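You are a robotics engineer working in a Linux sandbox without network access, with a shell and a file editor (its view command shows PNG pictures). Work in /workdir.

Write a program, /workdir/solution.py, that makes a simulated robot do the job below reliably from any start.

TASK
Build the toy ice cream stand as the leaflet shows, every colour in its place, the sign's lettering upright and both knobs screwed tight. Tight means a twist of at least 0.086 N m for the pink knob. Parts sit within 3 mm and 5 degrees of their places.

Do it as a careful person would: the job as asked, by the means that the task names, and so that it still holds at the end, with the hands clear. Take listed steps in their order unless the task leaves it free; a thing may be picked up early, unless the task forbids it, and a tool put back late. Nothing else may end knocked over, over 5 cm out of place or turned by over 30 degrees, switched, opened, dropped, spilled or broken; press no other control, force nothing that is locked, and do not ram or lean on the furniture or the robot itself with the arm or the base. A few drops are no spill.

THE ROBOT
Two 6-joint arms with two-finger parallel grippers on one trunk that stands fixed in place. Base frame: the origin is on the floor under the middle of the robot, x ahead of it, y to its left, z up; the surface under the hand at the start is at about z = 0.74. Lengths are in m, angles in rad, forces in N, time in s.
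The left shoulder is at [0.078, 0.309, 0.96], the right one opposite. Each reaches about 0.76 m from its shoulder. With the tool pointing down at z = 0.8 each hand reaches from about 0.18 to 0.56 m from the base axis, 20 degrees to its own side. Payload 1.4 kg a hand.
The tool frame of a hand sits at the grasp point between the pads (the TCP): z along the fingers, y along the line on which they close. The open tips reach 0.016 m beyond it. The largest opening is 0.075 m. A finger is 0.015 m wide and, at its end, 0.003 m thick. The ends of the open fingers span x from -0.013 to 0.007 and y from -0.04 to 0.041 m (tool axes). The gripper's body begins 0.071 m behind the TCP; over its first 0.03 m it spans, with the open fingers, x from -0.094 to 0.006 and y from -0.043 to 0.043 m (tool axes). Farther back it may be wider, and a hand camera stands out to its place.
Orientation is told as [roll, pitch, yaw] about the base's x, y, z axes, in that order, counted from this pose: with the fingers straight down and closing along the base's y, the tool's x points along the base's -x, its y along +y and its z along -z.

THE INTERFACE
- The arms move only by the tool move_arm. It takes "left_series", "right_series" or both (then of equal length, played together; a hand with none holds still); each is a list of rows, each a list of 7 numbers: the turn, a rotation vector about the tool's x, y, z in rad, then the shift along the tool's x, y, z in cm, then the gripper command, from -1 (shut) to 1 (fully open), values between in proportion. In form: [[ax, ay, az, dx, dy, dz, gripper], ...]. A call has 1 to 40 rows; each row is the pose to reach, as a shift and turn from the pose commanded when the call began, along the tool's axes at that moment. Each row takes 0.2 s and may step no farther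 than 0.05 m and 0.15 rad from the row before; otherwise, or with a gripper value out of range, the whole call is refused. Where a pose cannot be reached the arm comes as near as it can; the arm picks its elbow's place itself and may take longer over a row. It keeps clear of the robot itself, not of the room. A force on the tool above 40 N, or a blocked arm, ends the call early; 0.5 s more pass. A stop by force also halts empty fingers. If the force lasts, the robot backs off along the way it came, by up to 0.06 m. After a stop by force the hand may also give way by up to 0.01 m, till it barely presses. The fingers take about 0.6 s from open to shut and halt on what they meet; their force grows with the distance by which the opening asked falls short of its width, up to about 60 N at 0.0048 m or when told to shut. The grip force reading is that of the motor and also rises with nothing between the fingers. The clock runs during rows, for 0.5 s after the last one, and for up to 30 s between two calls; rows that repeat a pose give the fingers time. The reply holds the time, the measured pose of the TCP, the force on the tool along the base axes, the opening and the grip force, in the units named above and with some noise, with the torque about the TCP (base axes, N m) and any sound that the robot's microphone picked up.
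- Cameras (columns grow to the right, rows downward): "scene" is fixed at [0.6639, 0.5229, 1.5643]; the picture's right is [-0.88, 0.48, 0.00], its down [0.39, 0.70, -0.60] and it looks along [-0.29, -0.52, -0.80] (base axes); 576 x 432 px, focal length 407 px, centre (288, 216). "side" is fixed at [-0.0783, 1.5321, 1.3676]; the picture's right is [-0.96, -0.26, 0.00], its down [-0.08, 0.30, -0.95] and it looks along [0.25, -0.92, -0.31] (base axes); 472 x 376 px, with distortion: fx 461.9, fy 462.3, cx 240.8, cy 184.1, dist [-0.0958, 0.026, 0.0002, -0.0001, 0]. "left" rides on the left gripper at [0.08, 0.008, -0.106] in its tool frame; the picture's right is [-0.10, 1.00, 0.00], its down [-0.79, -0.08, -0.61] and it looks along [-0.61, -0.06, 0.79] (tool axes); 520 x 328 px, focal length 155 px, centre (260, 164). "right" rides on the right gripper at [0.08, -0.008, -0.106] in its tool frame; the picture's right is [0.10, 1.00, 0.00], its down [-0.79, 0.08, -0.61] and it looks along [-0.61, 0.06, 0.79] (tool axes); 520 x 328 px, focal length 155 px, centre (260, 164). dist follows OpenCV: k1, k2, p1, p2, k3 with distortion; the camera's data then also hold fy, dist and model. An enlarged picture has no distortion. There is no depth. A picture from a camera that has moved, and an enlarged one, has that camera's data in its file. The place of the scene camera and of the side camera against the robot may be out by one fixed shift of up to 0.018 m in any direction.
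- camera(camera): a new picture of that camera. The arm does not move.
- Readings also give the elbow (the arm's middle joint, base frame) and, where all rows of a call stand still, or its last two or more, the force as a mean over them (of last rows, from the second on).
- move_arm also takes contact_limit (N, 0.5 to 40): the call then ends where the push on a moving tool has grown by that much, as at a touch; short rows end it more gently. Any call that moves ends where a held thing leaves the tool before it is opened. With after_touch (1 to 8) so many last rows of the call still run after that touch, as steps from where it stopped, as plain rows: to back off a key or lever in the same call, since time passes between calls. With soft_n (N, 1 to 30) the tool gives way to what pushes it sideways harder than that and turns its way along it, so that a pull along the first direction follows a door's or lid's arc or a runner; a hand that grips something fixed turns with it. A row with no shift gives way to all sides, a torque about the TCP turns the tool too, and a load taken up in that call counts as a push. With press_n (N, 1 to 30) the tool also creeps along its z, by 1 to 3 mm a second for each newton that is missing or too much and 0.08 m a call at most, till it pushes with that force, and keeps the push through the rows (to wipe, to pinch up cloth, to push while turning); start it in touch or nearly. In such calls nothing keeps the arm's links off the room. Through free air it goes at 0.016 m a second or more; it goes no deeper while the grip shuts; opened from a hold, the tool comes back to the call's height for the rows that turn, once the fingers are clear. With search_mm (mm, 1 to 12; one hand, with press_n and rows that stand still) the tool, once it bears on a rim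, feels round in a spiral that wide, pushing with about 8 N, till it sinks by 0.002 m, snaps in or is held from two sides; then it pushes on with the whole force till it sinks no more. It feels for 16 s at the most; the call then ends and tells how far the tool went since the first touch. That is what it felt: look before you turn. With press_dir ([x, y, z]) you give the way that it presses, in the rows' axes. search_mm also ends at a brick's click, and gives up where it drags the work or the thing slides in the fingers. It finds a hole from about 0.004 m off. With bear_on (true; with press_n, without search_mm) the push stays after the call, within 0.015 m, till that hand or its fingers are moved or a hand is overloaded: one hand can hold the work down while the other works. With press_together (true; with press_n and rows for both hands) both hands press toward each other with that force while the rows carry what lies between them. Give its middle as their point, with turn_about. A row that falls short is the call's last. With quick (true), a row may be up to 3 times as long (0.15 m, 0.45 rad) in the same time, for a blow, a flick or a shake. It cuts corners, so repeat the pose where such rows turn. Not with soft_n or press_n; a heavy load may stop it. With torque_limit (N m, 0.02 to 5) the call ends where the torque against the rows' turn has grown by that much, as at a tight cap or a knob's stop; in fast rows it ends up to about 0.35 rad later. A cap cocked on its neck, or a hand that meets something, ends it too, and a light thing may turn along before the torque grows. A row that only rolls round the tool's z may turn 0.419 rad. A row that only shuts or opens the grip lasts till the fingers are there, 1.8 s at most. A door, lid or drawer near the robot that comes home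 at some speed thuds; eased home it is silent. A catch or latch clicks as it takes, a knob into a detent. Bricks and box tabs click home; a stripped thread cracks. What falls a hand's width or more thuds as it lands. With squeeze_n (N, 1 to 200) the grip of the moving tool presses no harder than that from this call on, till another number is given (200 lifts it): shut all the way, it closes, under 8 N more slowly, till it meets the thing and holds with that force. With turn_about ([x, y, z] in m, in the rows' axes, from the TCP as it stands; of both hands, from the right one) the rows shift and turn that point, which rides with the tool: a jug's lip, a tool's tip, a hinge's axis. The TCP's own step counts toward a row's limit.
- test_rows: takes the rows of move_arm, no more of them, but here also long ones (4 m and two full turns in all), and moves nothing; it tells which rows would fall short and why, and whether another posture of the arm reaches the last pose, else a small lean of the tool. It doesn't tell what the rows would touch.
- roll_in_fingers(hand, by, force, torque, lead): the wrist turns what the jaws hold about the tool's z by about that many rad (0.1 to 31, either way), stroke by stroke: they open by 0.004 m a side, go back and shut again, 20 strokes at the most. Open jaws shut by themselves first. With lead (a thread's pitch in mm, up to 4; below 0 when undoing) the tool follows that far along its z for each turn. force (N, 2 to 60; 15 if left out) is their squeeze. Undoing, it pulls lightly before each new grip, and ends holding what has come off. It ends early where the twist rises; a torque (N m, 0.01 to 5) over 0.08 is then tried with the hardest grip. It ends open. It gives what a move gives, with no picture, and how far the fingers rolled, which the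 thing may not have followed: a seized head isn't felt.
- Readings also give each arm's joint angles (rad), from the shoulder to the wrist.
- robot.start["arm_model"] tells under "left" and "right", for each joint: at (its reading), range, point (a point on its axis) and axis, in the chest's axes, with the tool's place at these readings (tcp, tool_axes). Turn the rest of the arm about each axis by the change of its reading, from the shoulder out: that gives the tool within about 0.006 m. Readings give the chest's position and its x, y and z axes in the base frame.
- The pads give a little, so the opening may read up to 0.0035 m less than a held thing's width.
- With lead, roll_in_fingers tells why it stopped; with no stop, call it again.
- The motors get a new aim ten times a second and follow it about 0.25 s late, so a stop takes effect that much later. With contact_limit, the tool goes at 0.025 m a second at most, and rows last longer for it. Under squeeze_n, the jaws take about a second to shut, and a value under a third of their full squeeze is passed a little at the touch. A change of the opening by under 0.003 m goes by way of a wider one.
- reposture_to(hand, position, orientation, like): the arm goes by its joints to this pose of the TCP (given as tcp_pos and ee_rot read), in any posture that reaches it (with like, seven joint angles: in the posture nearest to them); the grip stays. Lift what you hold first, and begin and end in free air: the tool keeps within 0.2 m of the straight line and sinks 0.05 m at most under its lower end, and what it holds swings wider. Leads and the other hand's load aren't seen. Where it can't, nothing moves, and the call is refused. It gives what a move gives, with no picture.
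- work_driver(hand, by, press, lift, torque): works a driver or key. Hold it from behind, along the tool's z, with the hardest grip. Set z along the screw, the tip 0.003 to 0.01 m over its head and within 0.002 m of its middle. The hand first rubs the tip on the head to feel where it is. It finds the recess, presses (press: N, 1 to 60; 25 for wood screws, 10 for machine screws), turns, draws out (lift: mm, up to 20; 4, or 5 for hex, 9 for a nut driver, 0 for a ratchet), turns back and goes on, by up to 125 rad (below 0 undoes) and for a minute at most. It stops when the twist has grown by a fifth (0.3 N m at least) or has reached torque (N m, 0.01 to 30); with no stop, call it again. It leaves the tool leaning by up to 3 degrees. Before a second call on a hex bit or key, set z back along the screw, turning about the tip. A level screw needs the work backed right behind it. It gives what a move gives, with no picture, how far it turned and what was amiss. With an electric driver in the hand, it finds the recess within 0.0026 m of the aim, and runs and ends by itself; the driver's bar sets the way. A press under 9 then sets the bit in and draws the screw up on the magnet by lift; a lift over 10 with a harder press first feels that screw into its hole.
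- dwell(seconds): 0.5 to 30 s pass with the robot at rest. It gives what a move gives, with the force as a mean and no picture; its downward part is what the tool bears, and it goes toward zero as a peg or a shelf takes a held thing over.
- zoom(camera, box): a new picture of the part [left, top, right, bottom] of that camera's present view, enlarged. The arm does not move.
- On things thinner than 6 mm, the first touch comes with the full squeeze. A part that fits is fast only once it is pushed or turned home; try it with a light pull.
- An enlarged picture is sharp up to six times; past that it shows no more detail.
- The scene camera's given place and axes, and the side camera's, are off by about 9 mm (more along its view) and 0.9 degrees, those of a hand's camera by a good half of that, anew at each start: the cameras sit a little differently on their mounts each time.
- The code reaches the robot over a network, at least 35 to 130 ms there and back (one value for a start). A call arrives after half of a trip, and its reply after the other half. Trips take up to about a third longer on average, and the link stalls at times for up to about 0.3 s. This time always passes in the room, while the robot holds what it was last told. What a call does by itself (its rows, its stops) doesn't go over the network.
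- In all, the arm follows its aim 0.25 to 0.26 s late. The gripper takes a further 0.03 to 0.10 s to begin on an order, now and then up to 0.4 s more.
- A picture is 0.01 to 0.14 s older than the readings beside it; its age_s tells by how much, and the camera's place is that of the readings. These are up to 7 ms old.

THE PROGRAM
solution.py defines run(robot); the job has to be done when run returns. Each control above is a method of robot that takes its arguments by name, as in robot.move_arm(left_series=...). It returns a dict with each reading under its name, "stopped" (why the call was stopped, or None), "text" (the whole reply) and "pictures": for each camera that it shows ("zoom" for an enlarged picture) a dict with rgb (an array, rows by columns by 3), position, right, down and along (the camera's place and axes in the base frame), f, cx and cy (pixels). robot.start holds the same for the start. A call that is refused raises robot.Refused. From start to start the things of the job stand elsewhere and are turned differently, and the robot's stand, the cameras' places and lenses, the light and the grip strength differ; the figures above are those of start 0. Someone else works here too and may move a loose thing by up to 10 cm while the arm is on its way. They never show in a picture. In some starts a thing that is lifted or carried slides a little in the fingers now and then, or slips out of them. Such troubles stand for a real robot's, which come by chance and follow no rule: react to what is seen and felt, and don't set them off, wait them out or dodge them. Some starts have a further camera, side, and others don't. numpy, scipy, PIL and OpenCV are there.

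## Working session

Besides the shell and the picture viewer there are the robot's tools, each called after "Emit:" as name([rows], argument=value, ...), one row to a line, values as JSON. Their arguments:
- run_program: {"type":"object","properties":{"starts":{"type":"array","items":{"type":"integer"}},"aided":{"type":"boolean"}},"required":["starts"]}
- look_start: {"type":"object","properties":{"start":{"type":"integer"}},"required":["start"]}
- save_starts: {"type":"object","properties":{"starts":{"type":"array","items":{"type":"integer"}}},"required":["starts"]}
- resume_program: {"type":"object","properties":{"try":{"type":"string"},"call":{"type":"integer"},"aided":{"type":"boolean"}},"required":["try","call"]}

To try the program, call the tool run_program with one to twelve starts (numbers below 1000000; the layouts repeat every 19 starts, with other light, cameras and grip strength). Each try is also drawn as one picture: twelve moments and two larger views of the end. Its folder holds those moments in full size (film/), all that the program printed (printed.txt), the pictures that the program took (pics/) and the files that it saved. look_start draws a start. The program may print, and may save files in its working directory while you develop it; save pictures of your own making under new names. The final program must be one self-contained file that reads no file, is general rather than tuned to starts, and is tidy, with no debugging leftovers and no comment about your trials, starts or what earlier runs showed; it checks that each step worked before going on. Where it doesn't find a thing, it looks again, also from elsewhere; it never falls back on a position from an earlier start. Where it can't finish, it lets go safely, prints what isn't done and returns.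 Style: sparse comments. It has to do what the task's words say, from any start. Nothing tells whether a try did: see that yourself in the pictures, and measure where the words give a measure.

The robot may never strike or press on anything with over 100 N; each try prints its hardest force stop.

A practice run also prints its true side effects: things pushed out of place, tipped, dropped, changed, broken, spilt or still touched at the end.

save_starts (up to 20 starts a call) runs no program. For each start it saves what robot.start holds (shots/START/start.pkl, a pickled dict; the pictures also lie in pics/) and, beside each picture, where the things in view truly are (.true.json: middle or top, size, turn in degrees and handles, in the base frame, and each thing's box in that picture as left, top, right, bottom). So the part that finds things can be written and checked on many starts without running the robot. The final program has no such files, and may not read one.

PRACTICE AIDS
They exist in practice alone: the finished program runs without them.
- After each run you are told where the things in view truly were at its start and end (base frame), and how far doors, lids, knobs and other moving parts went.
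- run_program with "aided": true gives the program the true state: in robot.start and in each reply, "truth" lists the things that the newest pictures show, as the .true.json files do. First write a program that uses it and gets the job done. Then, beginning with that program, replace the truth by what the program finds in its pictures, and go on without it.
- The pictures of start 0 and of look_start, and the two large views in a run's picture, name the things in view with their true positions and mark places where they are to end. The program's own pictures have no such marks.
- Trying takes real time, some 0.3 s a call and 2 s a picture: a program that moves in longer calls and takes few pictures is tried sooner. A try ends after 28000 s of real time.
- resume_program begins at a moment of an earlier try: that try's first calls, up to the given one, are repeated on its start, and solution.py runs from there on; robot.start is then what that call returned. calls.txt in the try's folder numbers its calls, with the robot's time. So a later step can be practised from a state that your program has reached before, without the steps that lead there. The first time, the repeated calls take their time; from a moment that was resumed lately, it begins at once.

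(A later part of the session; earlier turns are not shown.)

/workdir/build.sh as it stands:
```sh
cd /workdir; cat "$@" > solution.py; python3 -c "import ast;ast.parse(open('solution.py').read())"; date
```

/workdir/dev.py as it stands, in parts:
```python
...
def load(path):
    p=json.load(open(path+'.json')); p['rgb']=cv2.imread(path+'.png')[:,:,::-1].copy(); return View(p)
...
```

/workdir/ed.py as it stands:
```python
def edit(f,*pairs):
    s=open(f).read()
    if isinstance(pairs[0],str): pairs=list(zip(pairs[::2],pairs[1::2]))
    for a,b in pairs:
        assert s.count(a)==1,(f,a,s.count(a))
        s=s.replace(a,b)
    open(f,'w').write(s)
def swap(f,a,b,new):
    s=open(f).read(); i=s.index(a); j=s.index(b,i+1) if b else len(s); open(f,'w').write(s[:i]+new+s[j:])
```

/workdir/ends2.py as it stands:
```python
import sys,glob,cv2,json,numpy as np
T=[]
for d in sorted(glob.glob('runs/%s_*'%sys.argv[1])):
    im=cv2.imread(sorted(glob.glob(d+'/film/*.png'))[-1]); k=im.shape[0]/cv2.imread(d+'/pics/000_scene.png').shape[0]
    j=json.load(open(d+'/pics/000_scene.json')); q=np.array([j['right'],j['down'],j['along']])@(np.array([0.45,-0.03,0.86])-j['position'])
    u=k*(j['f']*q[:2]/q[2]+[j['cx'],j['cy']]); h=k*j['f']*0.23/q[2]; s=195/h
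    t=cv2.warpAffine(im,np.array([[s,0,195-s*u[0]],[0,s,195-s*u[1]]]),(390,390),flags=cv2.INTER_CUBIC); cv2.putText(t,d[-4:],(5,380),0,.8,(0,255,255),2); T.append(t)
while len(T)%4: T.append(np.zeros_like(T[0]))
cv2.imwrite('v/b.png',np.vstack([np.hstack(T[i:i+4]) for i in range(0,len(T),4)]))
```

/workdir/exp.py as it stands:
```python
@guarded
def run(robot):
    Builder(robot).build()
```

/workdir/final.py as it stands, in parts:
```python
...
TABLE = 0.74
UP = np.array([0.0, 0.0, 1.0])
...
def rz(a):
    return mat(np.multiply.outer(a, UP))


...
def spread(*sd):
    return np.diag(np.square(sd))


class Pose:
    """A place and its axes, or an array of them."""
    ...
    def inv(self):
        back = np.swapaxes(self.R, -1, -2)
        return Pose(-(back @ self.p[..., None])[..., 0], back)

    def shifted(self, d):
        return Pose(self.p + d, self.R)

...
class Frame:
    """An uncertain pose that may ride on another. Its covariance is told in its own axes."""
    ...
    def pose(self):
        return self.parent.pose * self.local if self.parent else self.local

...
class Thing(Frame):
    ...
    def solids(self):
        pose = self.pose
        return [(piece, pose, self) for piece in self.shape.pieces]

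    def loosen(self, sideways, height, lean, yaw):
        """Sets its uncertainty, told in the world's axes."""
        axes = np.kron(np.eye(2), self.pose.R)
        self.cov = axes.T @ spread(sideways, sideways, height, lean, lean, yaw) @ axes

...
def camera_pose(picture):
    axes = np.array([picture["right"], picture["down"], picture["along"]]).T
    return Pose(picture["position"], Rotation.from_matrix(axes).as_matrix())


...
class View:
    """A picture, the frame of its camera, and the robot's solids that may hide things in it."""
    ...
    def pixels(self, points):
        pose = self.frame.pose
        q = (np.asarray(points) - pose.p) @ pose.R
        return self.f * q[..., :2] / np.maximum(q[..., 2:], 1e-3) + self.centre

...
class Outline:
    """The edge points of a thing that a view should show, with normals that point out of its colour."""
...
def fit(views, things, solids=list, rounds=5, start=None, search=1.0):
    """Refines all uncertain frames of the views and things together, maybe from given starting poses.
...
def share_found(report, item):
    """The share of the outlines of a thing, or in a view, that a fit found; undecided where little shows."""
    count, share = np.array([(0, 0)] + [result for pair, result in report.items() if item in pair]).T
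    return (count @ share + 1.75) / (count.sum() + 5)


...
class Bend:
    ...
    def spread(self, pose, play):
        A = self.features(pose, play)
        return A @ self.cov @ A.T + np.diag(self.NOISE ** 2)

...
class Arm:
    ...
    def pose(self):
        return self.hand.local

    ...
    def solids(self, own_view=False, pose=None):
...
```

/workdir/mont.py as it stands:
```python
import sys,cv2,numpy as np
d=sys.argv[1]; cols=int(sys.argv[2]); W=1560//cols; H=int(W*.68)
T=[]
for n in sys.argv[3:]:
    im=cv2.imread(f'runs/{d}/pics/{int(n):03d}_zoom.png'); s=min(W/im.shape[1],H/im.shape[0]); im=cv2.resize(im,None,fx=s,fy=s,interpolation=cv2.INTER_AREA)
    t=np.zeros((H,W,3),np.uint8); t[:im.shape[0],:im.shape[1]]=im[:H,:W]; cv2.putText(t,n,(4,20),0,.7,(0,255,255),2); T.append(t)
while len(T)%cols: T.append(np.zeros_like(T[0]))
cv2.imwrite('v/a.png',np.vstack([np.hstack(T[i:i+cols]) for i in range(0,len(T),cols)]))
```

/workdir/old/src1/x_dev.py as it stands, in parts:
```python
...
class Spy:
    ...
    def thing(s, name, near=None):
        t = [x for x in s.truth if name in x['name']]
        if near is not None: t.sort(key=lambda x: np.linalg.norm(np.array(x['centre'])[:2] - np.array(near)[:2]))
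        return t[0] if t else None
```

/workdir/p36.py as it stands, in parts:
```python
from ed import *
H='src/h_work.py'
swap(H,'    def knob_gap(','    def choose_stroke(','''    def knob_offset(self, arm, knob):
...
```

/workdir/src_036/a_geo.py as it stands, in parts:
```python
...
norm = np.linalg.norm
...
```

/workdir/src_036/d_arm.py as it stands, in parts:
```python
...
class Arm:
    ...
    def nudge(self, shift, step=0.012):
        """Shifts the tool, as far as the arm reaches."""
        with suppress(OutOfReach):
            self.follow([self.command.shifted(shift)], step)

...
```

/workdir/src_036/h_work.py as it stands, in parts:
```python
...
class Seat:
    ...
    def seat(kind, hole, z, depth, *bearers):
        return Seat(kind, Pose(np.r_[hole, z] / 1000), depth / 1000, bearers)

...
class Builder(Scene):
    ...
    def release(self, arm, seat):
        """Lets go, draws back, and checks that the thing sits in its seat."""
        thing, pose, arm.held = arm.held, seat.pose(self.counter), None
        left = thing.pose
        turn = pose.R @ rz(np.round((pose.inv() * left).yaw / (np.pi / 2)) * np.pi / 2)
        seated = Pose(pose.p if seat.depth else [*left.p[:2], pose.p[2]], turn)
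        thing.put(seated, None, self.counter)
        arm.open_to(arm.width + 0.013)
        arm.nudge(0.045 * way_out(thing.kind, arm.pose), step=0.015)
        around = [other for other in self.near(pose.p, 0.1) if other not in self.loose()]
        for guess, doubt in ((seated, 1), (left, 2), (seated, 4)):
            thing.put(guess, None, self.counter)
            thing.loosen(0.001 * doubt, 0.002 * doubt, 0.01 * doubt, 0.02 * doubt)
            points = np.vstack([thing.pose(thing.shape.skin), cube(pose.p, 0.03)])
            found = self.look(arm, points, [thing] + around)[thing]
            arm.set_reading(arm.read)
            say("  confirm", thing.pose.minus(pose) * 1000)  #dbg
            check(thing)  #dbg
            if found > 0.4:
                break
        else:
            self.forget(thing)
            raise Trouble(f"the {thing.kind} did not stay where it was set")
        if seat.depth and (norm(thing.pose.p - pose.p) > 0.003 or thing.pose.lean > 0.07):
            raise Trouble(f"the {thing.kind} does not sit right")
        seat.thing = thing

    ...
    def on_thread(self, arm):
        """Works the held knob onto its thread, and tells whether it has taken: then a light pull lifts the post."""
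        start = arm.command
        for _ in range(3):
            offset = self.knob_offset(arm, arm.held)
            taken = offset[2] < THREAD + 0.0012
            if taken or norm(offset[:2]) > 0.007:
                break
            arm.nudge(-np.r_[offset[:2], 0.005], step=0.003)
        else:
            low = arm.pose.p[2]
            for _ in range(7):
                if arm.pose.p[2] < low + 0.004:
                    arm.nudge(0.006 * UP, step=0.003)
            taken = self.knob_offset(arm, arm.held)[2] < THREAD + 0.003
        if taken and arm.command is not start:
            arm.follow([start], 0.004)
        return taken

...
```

View /workdir/v/b.png

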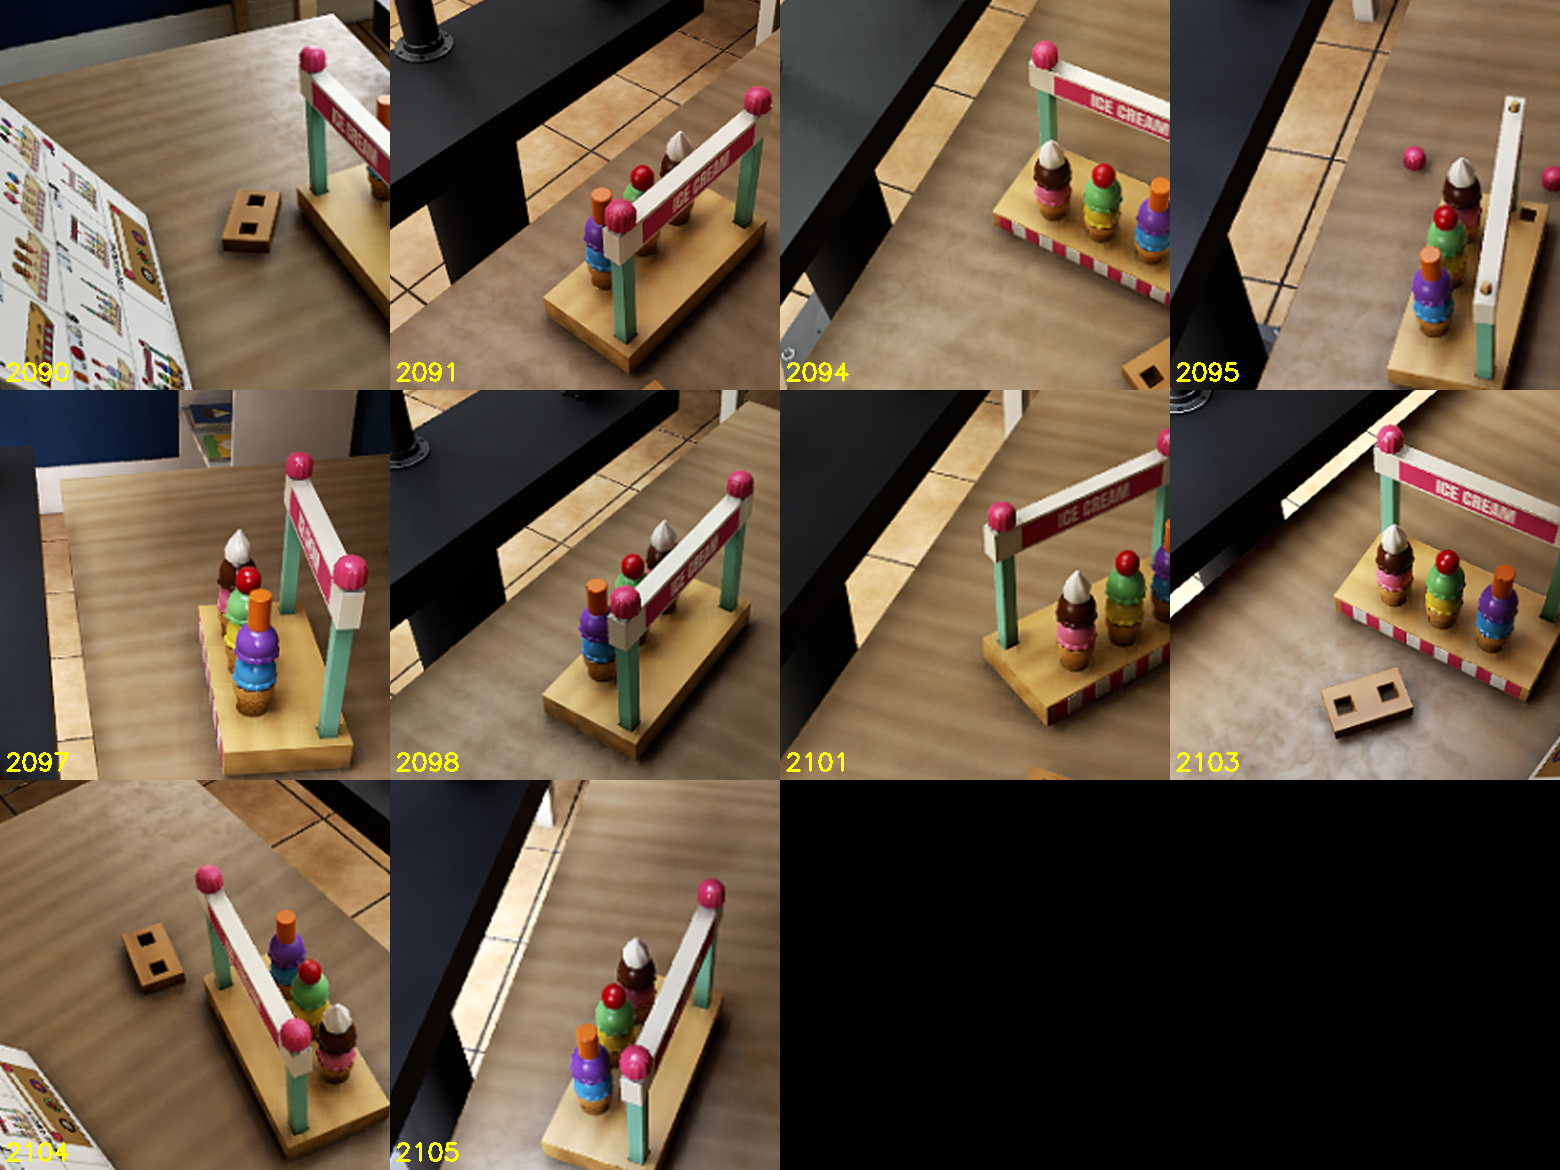

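View /workdir/v/a.png

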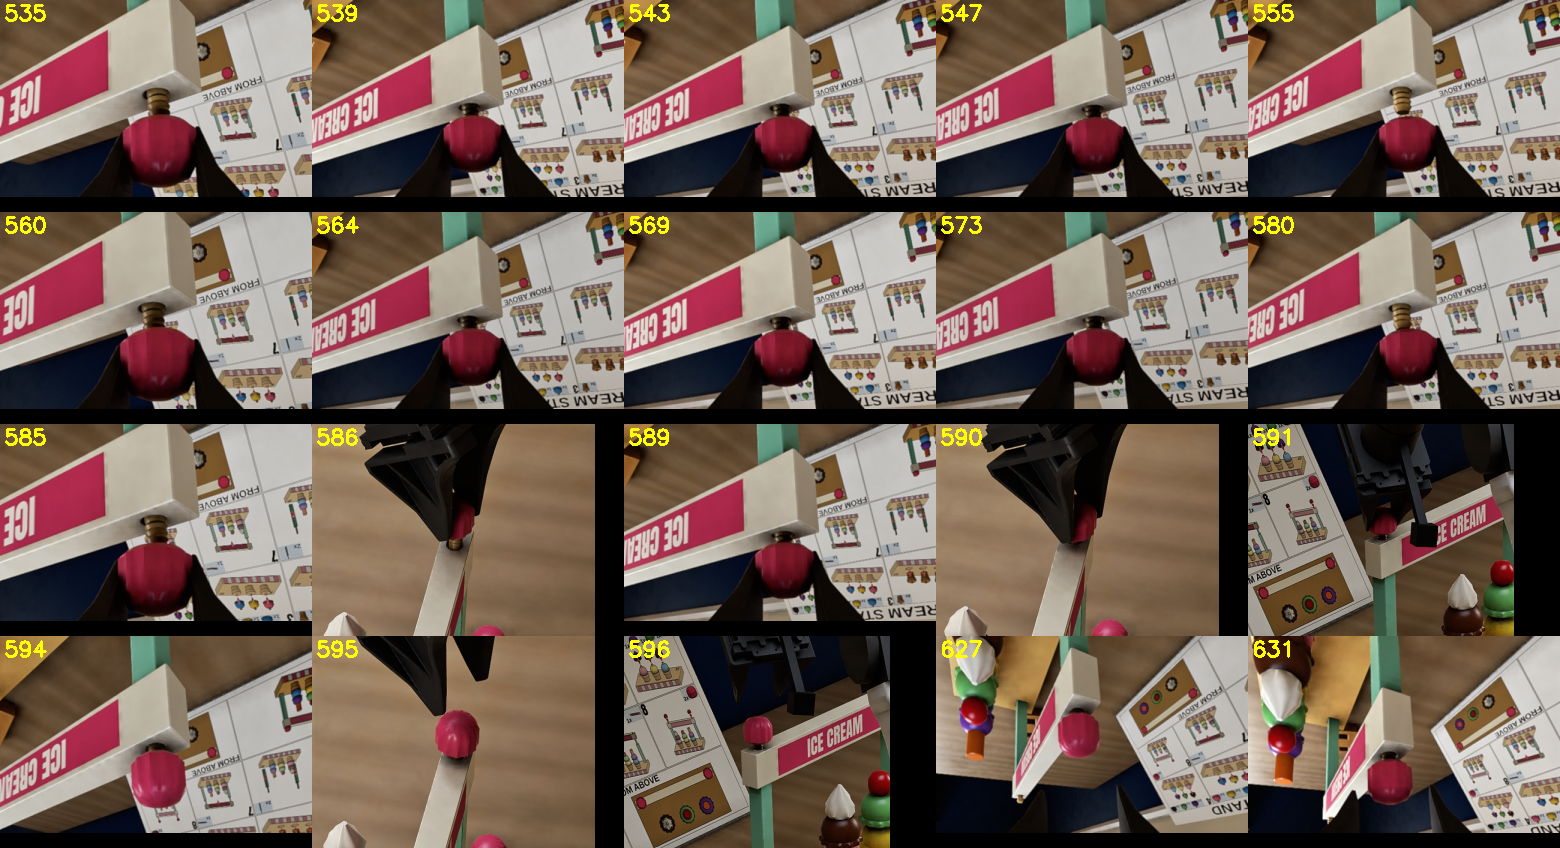

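```bash
cd /workdir; sed -i "s/u=k\*(j\['f'\]\*q\[:2\]\/q\[2\]+\[j\['cx'\],j\['cy'\]\])/u=k*j['f']*q[:2]\/q[2]+[320,200]/" ends2.py; python3 ends2.py 036; cat > e58.py <<'E'
import json,cv2,numpy as np,sys
from final import *
np.set_printoptions(precision=1,suppress=True,linewidth=200)
run,cx,cy,yaw,hole=sys.argv[1],*map(float,sys.argv[2:6]); ns=list(map(int,sys.argv[6:]))
def P(n):
    j=json.load(open(f'runs/{run}/pics/{n}_zoom.json')); j['rgb']=cv2.imread(f'runs/{run}/pics/{n}_zoom.png')[...,::-1].copy(); return j
C=Pose([cx,cy,TABLE],rz(np.radians(yaw))); rng=np.random.default_rng(0)
def things(gap=0.010): return Thing('sign',C*Pose([0,.0445,.178])),Thing('post',C*Pose([hole,.0445,.018])),Thing('knob',C*Pose([hole,.0445,.218+gap]))
corr=[None]*3; ims=[]
for n in ns:
    pics=[P(n+k) for k in range(3)]; views=[]
    for k,p in enumerate(pics):
        best=(-1,None)
        for t in range(25 if corr[k] is None else 5):
            T=things(); c0=corr[k] if corr[k] is not None else np.zeros(3)
            f=Frame(camera_pose(p).shifted(c0+rng.normal(size=3)*(t>0)*(0.002 if corr[k] is not None else 0.012)),spread(.004,.004,.004,*[0.03 if k==0 else 0.002]*3)); v=View(p,f)
            r=fit([v],T,lambda:[s for t in T for s in t.solids()],6); s=np.mean([share_found(r,t) for t in T])
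            if s>best[0]: best=(s,f.local)
        if k or corr[k] is None: 
            q=C([hole,.0445,.218]); corr[k]=q-camera_pose(p)(best[1].inv()(q))
        views.append(View(p,Frame(best[1],spread(.002,.002,.002,*[0.015 if k==0 else 0.001]*3))))
    T=sign,post,knob=things(); knob.loosen(.003,.003,.04,.01); post.loosen(.0015,.0003,.008,.03)
    r=fit(views,T,lambda:[s for t in T for s in t.solids()],6)
    tip=post.pose(.212*UP); h=C([hole,.0445,.218])
    print(n,'cam',np.array(pics[0]['position'])*1000,'knob-hole',(knob.pose.p-h)*1000,'stud-hole',(tip-h)*1000,'tilt',np.degrees(knob.pose.R[:2,2]),[round(share_found(r,v),2) for v in views])
    col=[]
    for v,p in zip(views,pics):
        im=cv2.resize(p['rgb'][...,::-1],None,fx=2,fy=2,interpolation=cv2.INTER_CUBIC); im=np.uint8(255*(im/255)**.7)
        for t in T:
            for u in Outline(v,t,[s for t in T for s in t.solids()]).pixels: cv2.circle(im,tuple(np.int32(u*2+.5)),1,(0,255,0),-1)
        c=np.int32(v.pixels(h+.012*UP)*2); col.append(cv2.getRectSubPix(im,(220,220),tuple(map(float,c))))
    ims.append(np.vstack(col))
cv2.imwrite('v/a.png',np.hstack(ims[:7]))
E
python3 e58.py 036_start2095 0.47 -0.08 -90 -0.118 594 539 543 547 564 573 589; python3 mont.py 036_start2095 5 637 639 640 648 649 650 660 661 672 673; cp v/a.png v/c.png;  python3 e58.py 035_start2018 0.476 0.015 -6 0.118 747 761 775 789 803 818; python3 e58.py 036_start2095 0.47 -0.08 -90 -0.118 594 539 543 547 564 573 589 >/dev/null
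```

```text
594 cam [ 394.1  101.5 1057.2] knob-hole [-0.8  1.1  9.4] stud-hole [-2.5  2.6 12. ] tilt [ 2.5 -1.7] [np.float64(0.98), np.float64(0.95), np.float64(0.91)]
539 cam [ 399.7  100.6 1021.3] knob-hole [-3.1  3.3 11.8] stud-hole [-2.3  3.5 12. ] tilt [ 0.7 -0.3] [np.float64(0.91), np.float64(0.6), np.float64(0.76)]
543 cam [ 400.9   99.1 1019.9] knob-hole [-2.6  2.8 11.6] stud-hole [-2.   3.6 12. ] tilt [0.7 0. ] [np.float64(0.92), np.float64(0.62), np.float64(0.79)]
547 cam [ 405.1   97.1 1017.8] knob-hole [-2.4  2.5 11.5] stud-hole [-3.9  6.1 12.1] tilt [-2.1  0.6] [np.float64(0.89), np.float64(0.57), np.float64(0.8)]
564 cam [ 396.8  101.3 1017.8] knob-hole [-3.   3.5 11.9] stud-hole [-1.7  2.4 12. ] tilt [0.3 0.3] [np.float64(0.93), np.float64(0.65), np.float64(0.81)]
573 cam [ 403.8   96.4 1013.5] knob-hole [-1.7  1.1 11. ] stud-hole [-4.8  6.5 12.1] tilt [-1.2  0.1] [np.float64(0.89), np.float64(0.58), np.float64(0.8)]
589 cam [ 396.2  100.4 1013. ] knob-hole [-1.4  1.1  9.1] stud-hole [-3.6  3.8 12. ] tilt [ 1.5 -0.1] [np.float64(0.89), np.float64(0.68), np.float64(0.81)]
747 cam [478.8 112.8 985.2] knob-hole [-0.5 -1.6 13.4] stud-hole [ 0.5 -1.  11.9] tilt [2.3 0.7] [np.float64(0.86), np.float64(0.75), np.float64(0.76)]
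761 cam [477.9 115.8 984. ] knob-hole [-0.9 -0.3 12.2] stud-hole [ 0.9 -1.5 12. ] tilt [1.4 0.7] [np.float64(0.87), np.float64(0.77), np.float64(0.78)]
775 cam [482.7 114.3 983.9] knob-hole [ 4.5 -0.2 14. ] stud-hole [ 0.8 -1.  11.8] tilt [0.3 0.3] [np.float64(0.86), np.float64(0.74), np.float64(0.81)]
789 cam [479.7 111.7 981. ] knob-hole [-0.9 -0.6 12.1] stud-hole [-0.1 -0.2 12. ] tilt [-0.2  0.9] [np.float64(0.75), np.float64(0.72), np.float64(0.76)]
803 cam [480.9 114.9 980.4] knob-hole [ 2.1 -1.9 13.5] stud-hole [ 0.9 -1.2 12. ] tilt [0.3 2.3] [np.float64(0.66), np.float64(0.79), np.float64(0.78)]
818 cam [481.  110.4 979.3] knob-hole [-0.1  2.  10.1] stud-hole [ 0.1  0.3 12. ] tilt [1.9 3.1] [np.float64(0.59), np.float64(0.75), np.float64(0.75)]
```

View /workdir/v/a.png

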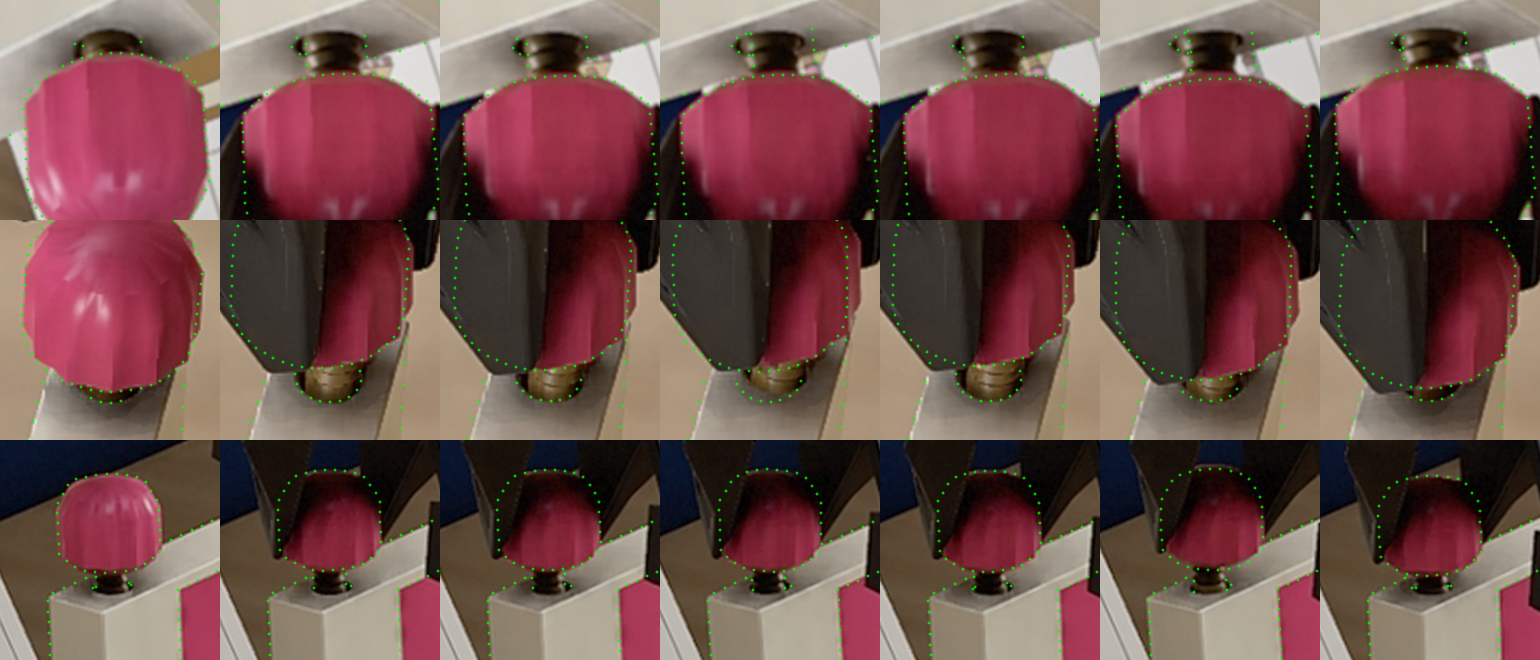

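View /workdir/v/c.png

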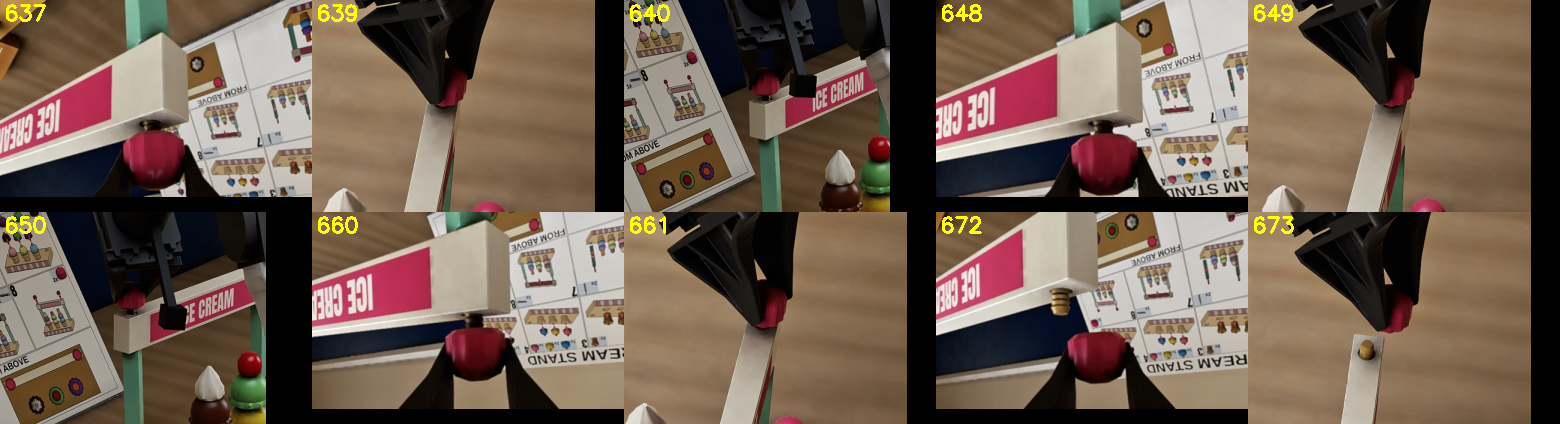

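```bash
cd /workdir; cat > p38.py <<'E'
from ed import *
H='src/h_work.py'
edit(H,'''            arm.nudge(-np.r_[offset[:2], 0.005], step=0.003)
''','''            relief = start.p[2] + 0.009 - arm.command.p[2]
            arm.nudge(np.r_[-offset[:2] / 2, relief], step=0.005)
            arm.nudge(np.r_[-offset[:2] / 2, 0])
            arm.nudge(-(relief + 0.005) * UP, step=0.004)
''','''        for _ in range(3):
            offset = self.knob''','''        for _ in range(3):
            offset = self.knob''',
'''        if seat.depth and (norm(thing.pose.p - pose.p) > 0.003 or thing.pose.lean > 0.07):
''','''        leeway = 3 if thing.kind == "knob" else 1  # a knob sways with its post, and would pull it out if taken again
        if seat.depth and (norm(thing.pose.p - pose.p) > 0.003 * leeway or thing.pose.lean > 0.07 * leeway):
''')
E
PYTHONPATH=. python3 p38.py; bash final.sh; for d in runs/036_*; do echo $d $(awk '{printf "%s", substr($4,1,1)}' $d/calls.txt | sed -E 's/z+/z/g' | tail -c 330); done
```

```text
undefined set()
unused global _
unused attr set()
2115 lines
runs/036_start2090 zmzmmmmzmzmzmmmmzmzmmmmzmzmzmmmmzmzmmmmzmmzmzmmmmzmzmmmmzmzmzmmmmzmzmmmmzmzmzmmmmzmzmmmmzmzmzmmmmzmzmmmmzmmmzmzmmmmmzmzmzmzmmzmzmzmmzmzmmmmzmzmmmmmmzmzmzmmmmzmzmzmmzmzmzmmmmmmmmmmmmmmmmmmmmzmmmmmmmmmmmmmmmmmmmmzmmmmmmmmmmmmmmmmmmmmzmmmmmzmzmzmmmmzmzmzmmzmmzmzmmmmmmmmmmmmmmmmmmmmzmmmmmmmmmmmmmmmmmmmmzmmmmmmmmmmmmmmmmmmmmzmmmmmzmz
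runs/036_start2091 mmzmzmzmmmmzmzmmmmzmmzmzmmmmzmzmmmmzmzmzmmmmzmzmmmmzmzmzmmmmzmzmmmmzmzmzmmmmzmzmmmmzmzmzmmmmzmzmmmmzmzmzmmmmzmzmmmmmmzmmzmzmmmmzmzmzmmzmzmzmmmmmmmmmmmmmmmmmmmmzmmmmmmmmmmmmmmmmmmmmzmmmmmmmmmmmmmmmmmmmmzmmmmmmmmmmmmmmmmzmmmmmzmmzmzmmmmzmzmzmmzmzmzmmmmmmmmmmmmmmmmmmmmzmmmmmmmmmmmmmmmmmmmmzmmmmmmmmmmmmmmmmmmmmzmmmmmmmmmmmmzmmmmmzmz
runs/036_start2094 zmzmmmmzmzmmmmzmzmzmmmmzmzmmmmzmzmzmmmmzmmzmzmmmzmzmzmzmmmmzmzmmmmzmzmzmmmmzmzmmmmmmzmzmzmmmmzmzmzmzmmzmzmzmmmmmmmmmmmmmmmmmmmmzmmmmmmmmmmmmmmmmmmmmzmmmmmmmmmmmmmmmmmmmmzmmmmmzmzmzmmmmzmzmzmmzmzmzmmmmmmmmmmmmmmmmmmmmzmmmmmmmmmmmmmmmmmmmmzmmmmmmmmmmmmmmmmmmmmzmmmmmmmmmmmmmmmmmmmmzmmmmmmmmmmmmmmmmmmmmzmmmmmmmmmmmmmmmmmmmmzmmmmmzmz
runs/036_start2095 zmzmmmmzmmzmzmmmmzmzmmmmzmzmzmmmmzmzmmmmzmzmzmmmmzmzmmmmzmzmzmmmmzmzmmmmzmzmzmmmmzmzmmmzmmmzmmmzmmmmzmmzmzmmmmzmzmmmmmmzmzmzmmmmzmzmzmzmzmmmmmzmmzmzmzmzmmmmzmmzmzmmzmzmzmzmmmmzmmzmzmzmzmzmmmmmmmmzmmzmmmzmzmmmzmzmzmzmzmmzmzmzmzmzmzmzmmzmzmzmzmzmzmzmmzmzmzmzmzmzmzmmzmzmzmzmzmzmzmmzmzmzmzmzmzmzmmzmzmzmzmzmzmzmmzmzmzmzmzmzmzmmzmzmzm
runs/036_start2097 mzmzmmmmzmzmmmmzmzmzmmmmzmzmmmmzmzmzmmmmzmzmmmmzmmzmzmmmmzmzmmmmzmzmzmmmmzmzmmmmzmzmzmmmmzmzmmmmzmzmzmmmmzmzmmmzmmmmzmzmzmmmmzmzmmmmmmzmmzmzmmmmzmzmzmmzmzmzmmmmmmmmmmmmmmmmmmmmzmmmmmmmmmmmmmmmmmmmmzmmmmmmmmmmmmmmmmmmmmzmmmmmmmmmmmmzmmmmmzmmzmzmmmmzmzmzmmzmzmzmmmmmmmmmmmmmmmmmmmmzmmmmmmmmmmmmmmmmmmmmzmmmmmmmmmmmmmmmmmmmmzmmmmmzmz
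runs/036_start2098 mmmmzmzmmmmzmzmzmmmmzmzmmmmzmmzmzmmmmzmzmmmmzmzmzmmmmzmzmmmmzmzmzmmmmzmzmmmmzmzmzmmmmzmzmmmmzmmzmzmmmmzmzmmmmmmzmzmzmmmmzmzmzmmzmzmzmmmmmmmmmmmmmmmmmmmmzmmmmmmmmmmmmmmmmmmmmzmmmmmmmmmmmmmmmmmmmmzmmmmmmmmmmmmzmmmmmzmzmzmmmmzmzmmmzmmzmzmmmmzmzmzmmzmzmzmmmmmmmmmmmmmmmmmmmmzmmmmmmmmmmmmmmmmmmmmzmmmmmmmmmmmmmmmmmmmmzmmmmmmmmzmmmmmzmz
runs/036_start2101 zmmmmzmzmmmmzmmzmzmmmmzmzmmmmzmmzmzmmmmzmzmmmmzmzmzmmmmzmzmmmmzmzmzmmmmzmzmmmmzmzmzmmmmzmzmmmmzmzmzmmmmzmzmmmmzmzmzmmmmzmzmmmmmmzmmzmzmmmmzmzmzmmzmmzmzmmmmmmmmmmmmmmmmmmmmzmmmmmmmmmmmmmmmmmmmmzmmmmmmmmmmmmmmmmmmmmzmmmmzmmmmmzmmzmzmmmmzmzmzmmzmzmzmmmmmmmmmmmmmmmmmmmmzmmmmmmmmmmmmmmmmmmmmzmmmmmmmmmmmmmmmmmmmmzmmmmmmmmmmmmzmmmmmzmz
runs/036_start2103 mmzmzmmmmzmzmzmmmmzmzmmmmzmzmzmmmmzmzmmmmzmmzmzmmmmzmzmmmmzmmmzmzmmmmmzmzmzmzmmzmzmzmmzmzmmmmzmzmmmmmmzmzmzmmmmzmzmzmmzmzmzmmmmmmmmmmmmmmmmmmmmzmmmmmmmmmmmmmmmmmmmmzmmmmmmmmmmmmmmmmmmmmzmmmmzmmmmmzmzmzmmmmzmzmzmmzmzmzmmmmmmmmmmmmmmmmmmmmzmmmmmmmmmmmmmmmmmmmmzmmmmmmmmmmmmmmmmmmmmzmmmmmmmmmmmmmmmmmmmmzmmmmmmmmmmmmmmmmmmmmzmmmmmzmz
runs/036_start2104 zmzmmmmzmzmmmmzmmzmzmmmmzmzmmmmzmzmzmmmmzmzmmmmzmzmzmmmmzmzmmmmzmzmzmmmmzmzmmmmzmzmzmmmmzmzmmmmmmzmmzmzmmmmzmzmzmmzmzmzmmmmmmmmmmmmmmmmmmmmzmmmmmmmmmmmmmmmmmmmmzmmmmmmmmmmmmmmmmmmmmzmmmmmmmmmmmmmmmmmmmmzmmmmzmmmmmzmmzmzmmmmzmzmzmmzmzmzmmmmmmmmmmmmmmmmmmmmzmmmmmmmmmmmmmmmmmmmmzmmmmmmmmmmmmmmmmmmmmzmmmmmmmmzmmmmzmmmmzmmmmzmmmmmzmz
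runs/036_start2105 zmzmzmmmmzmzmmmmzmmzmzmmmmzmzmmmmzmzmzmmmmzmzmmmmzmmzmzmmmmzmzmmmmzmzmzmmmmzmzmmmmzmzmzmmmmzmzmmmmzmzmzmmmmzmzmmmzmmmmzmzmzmmmmzmzmmmmmmzmzmzmmmmzmzmzmmzmzmzmmmmmmmmmmmmmmmmmmmmzmmmmmmmmmmmmmmmmmmmmzmmmmmmmmmmmmmmmmmmmmzmmmmmmmmmmmmzmmmmmzmzmzmmmmzmzmzmmzmzmzmmmmmmmmmmmmmmmmmmmmzmmmmmmmmmmmmmmmmmmmmzmmmmmmmmmmmmmmmmmmmmzmmmmmzmz
```

View /workdir/v/b.png

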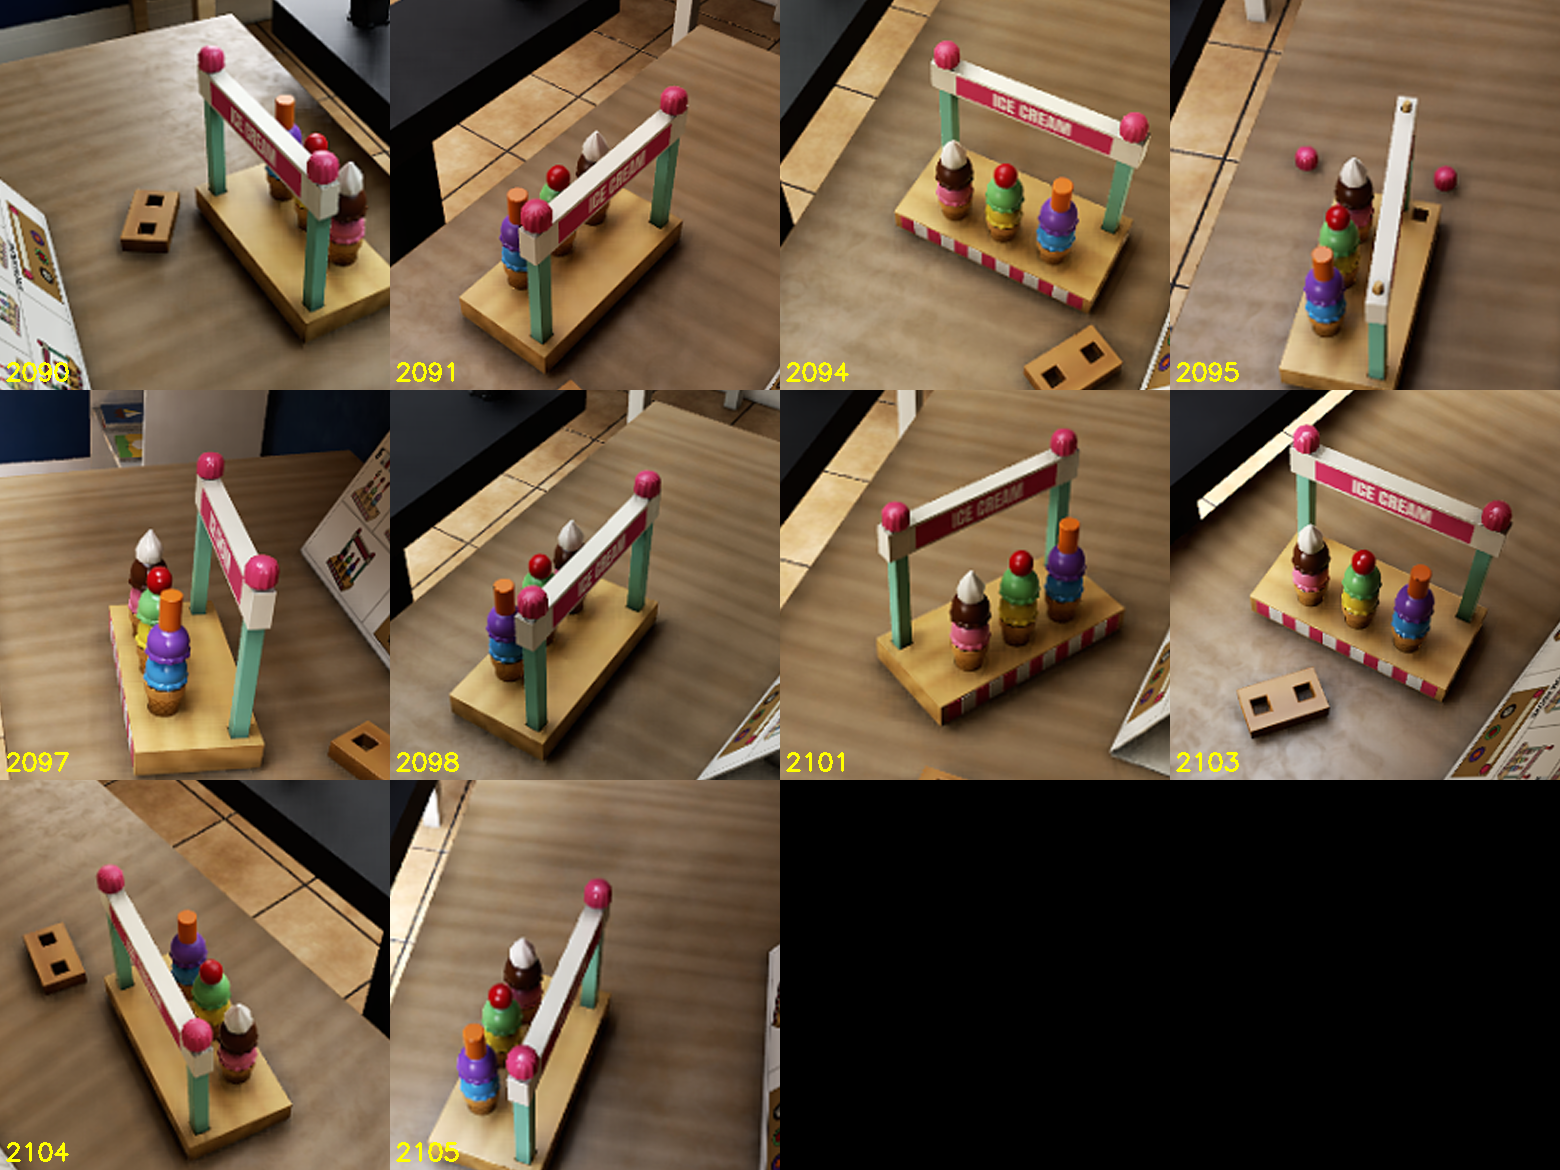

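```bash
cd /workdir; cp final.py final_037.py; cp -r src src_037; bash build.sh src/[a-w]_*.py src/x_dev.py exp.py
```

```text
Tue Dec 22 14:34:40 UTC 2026
```

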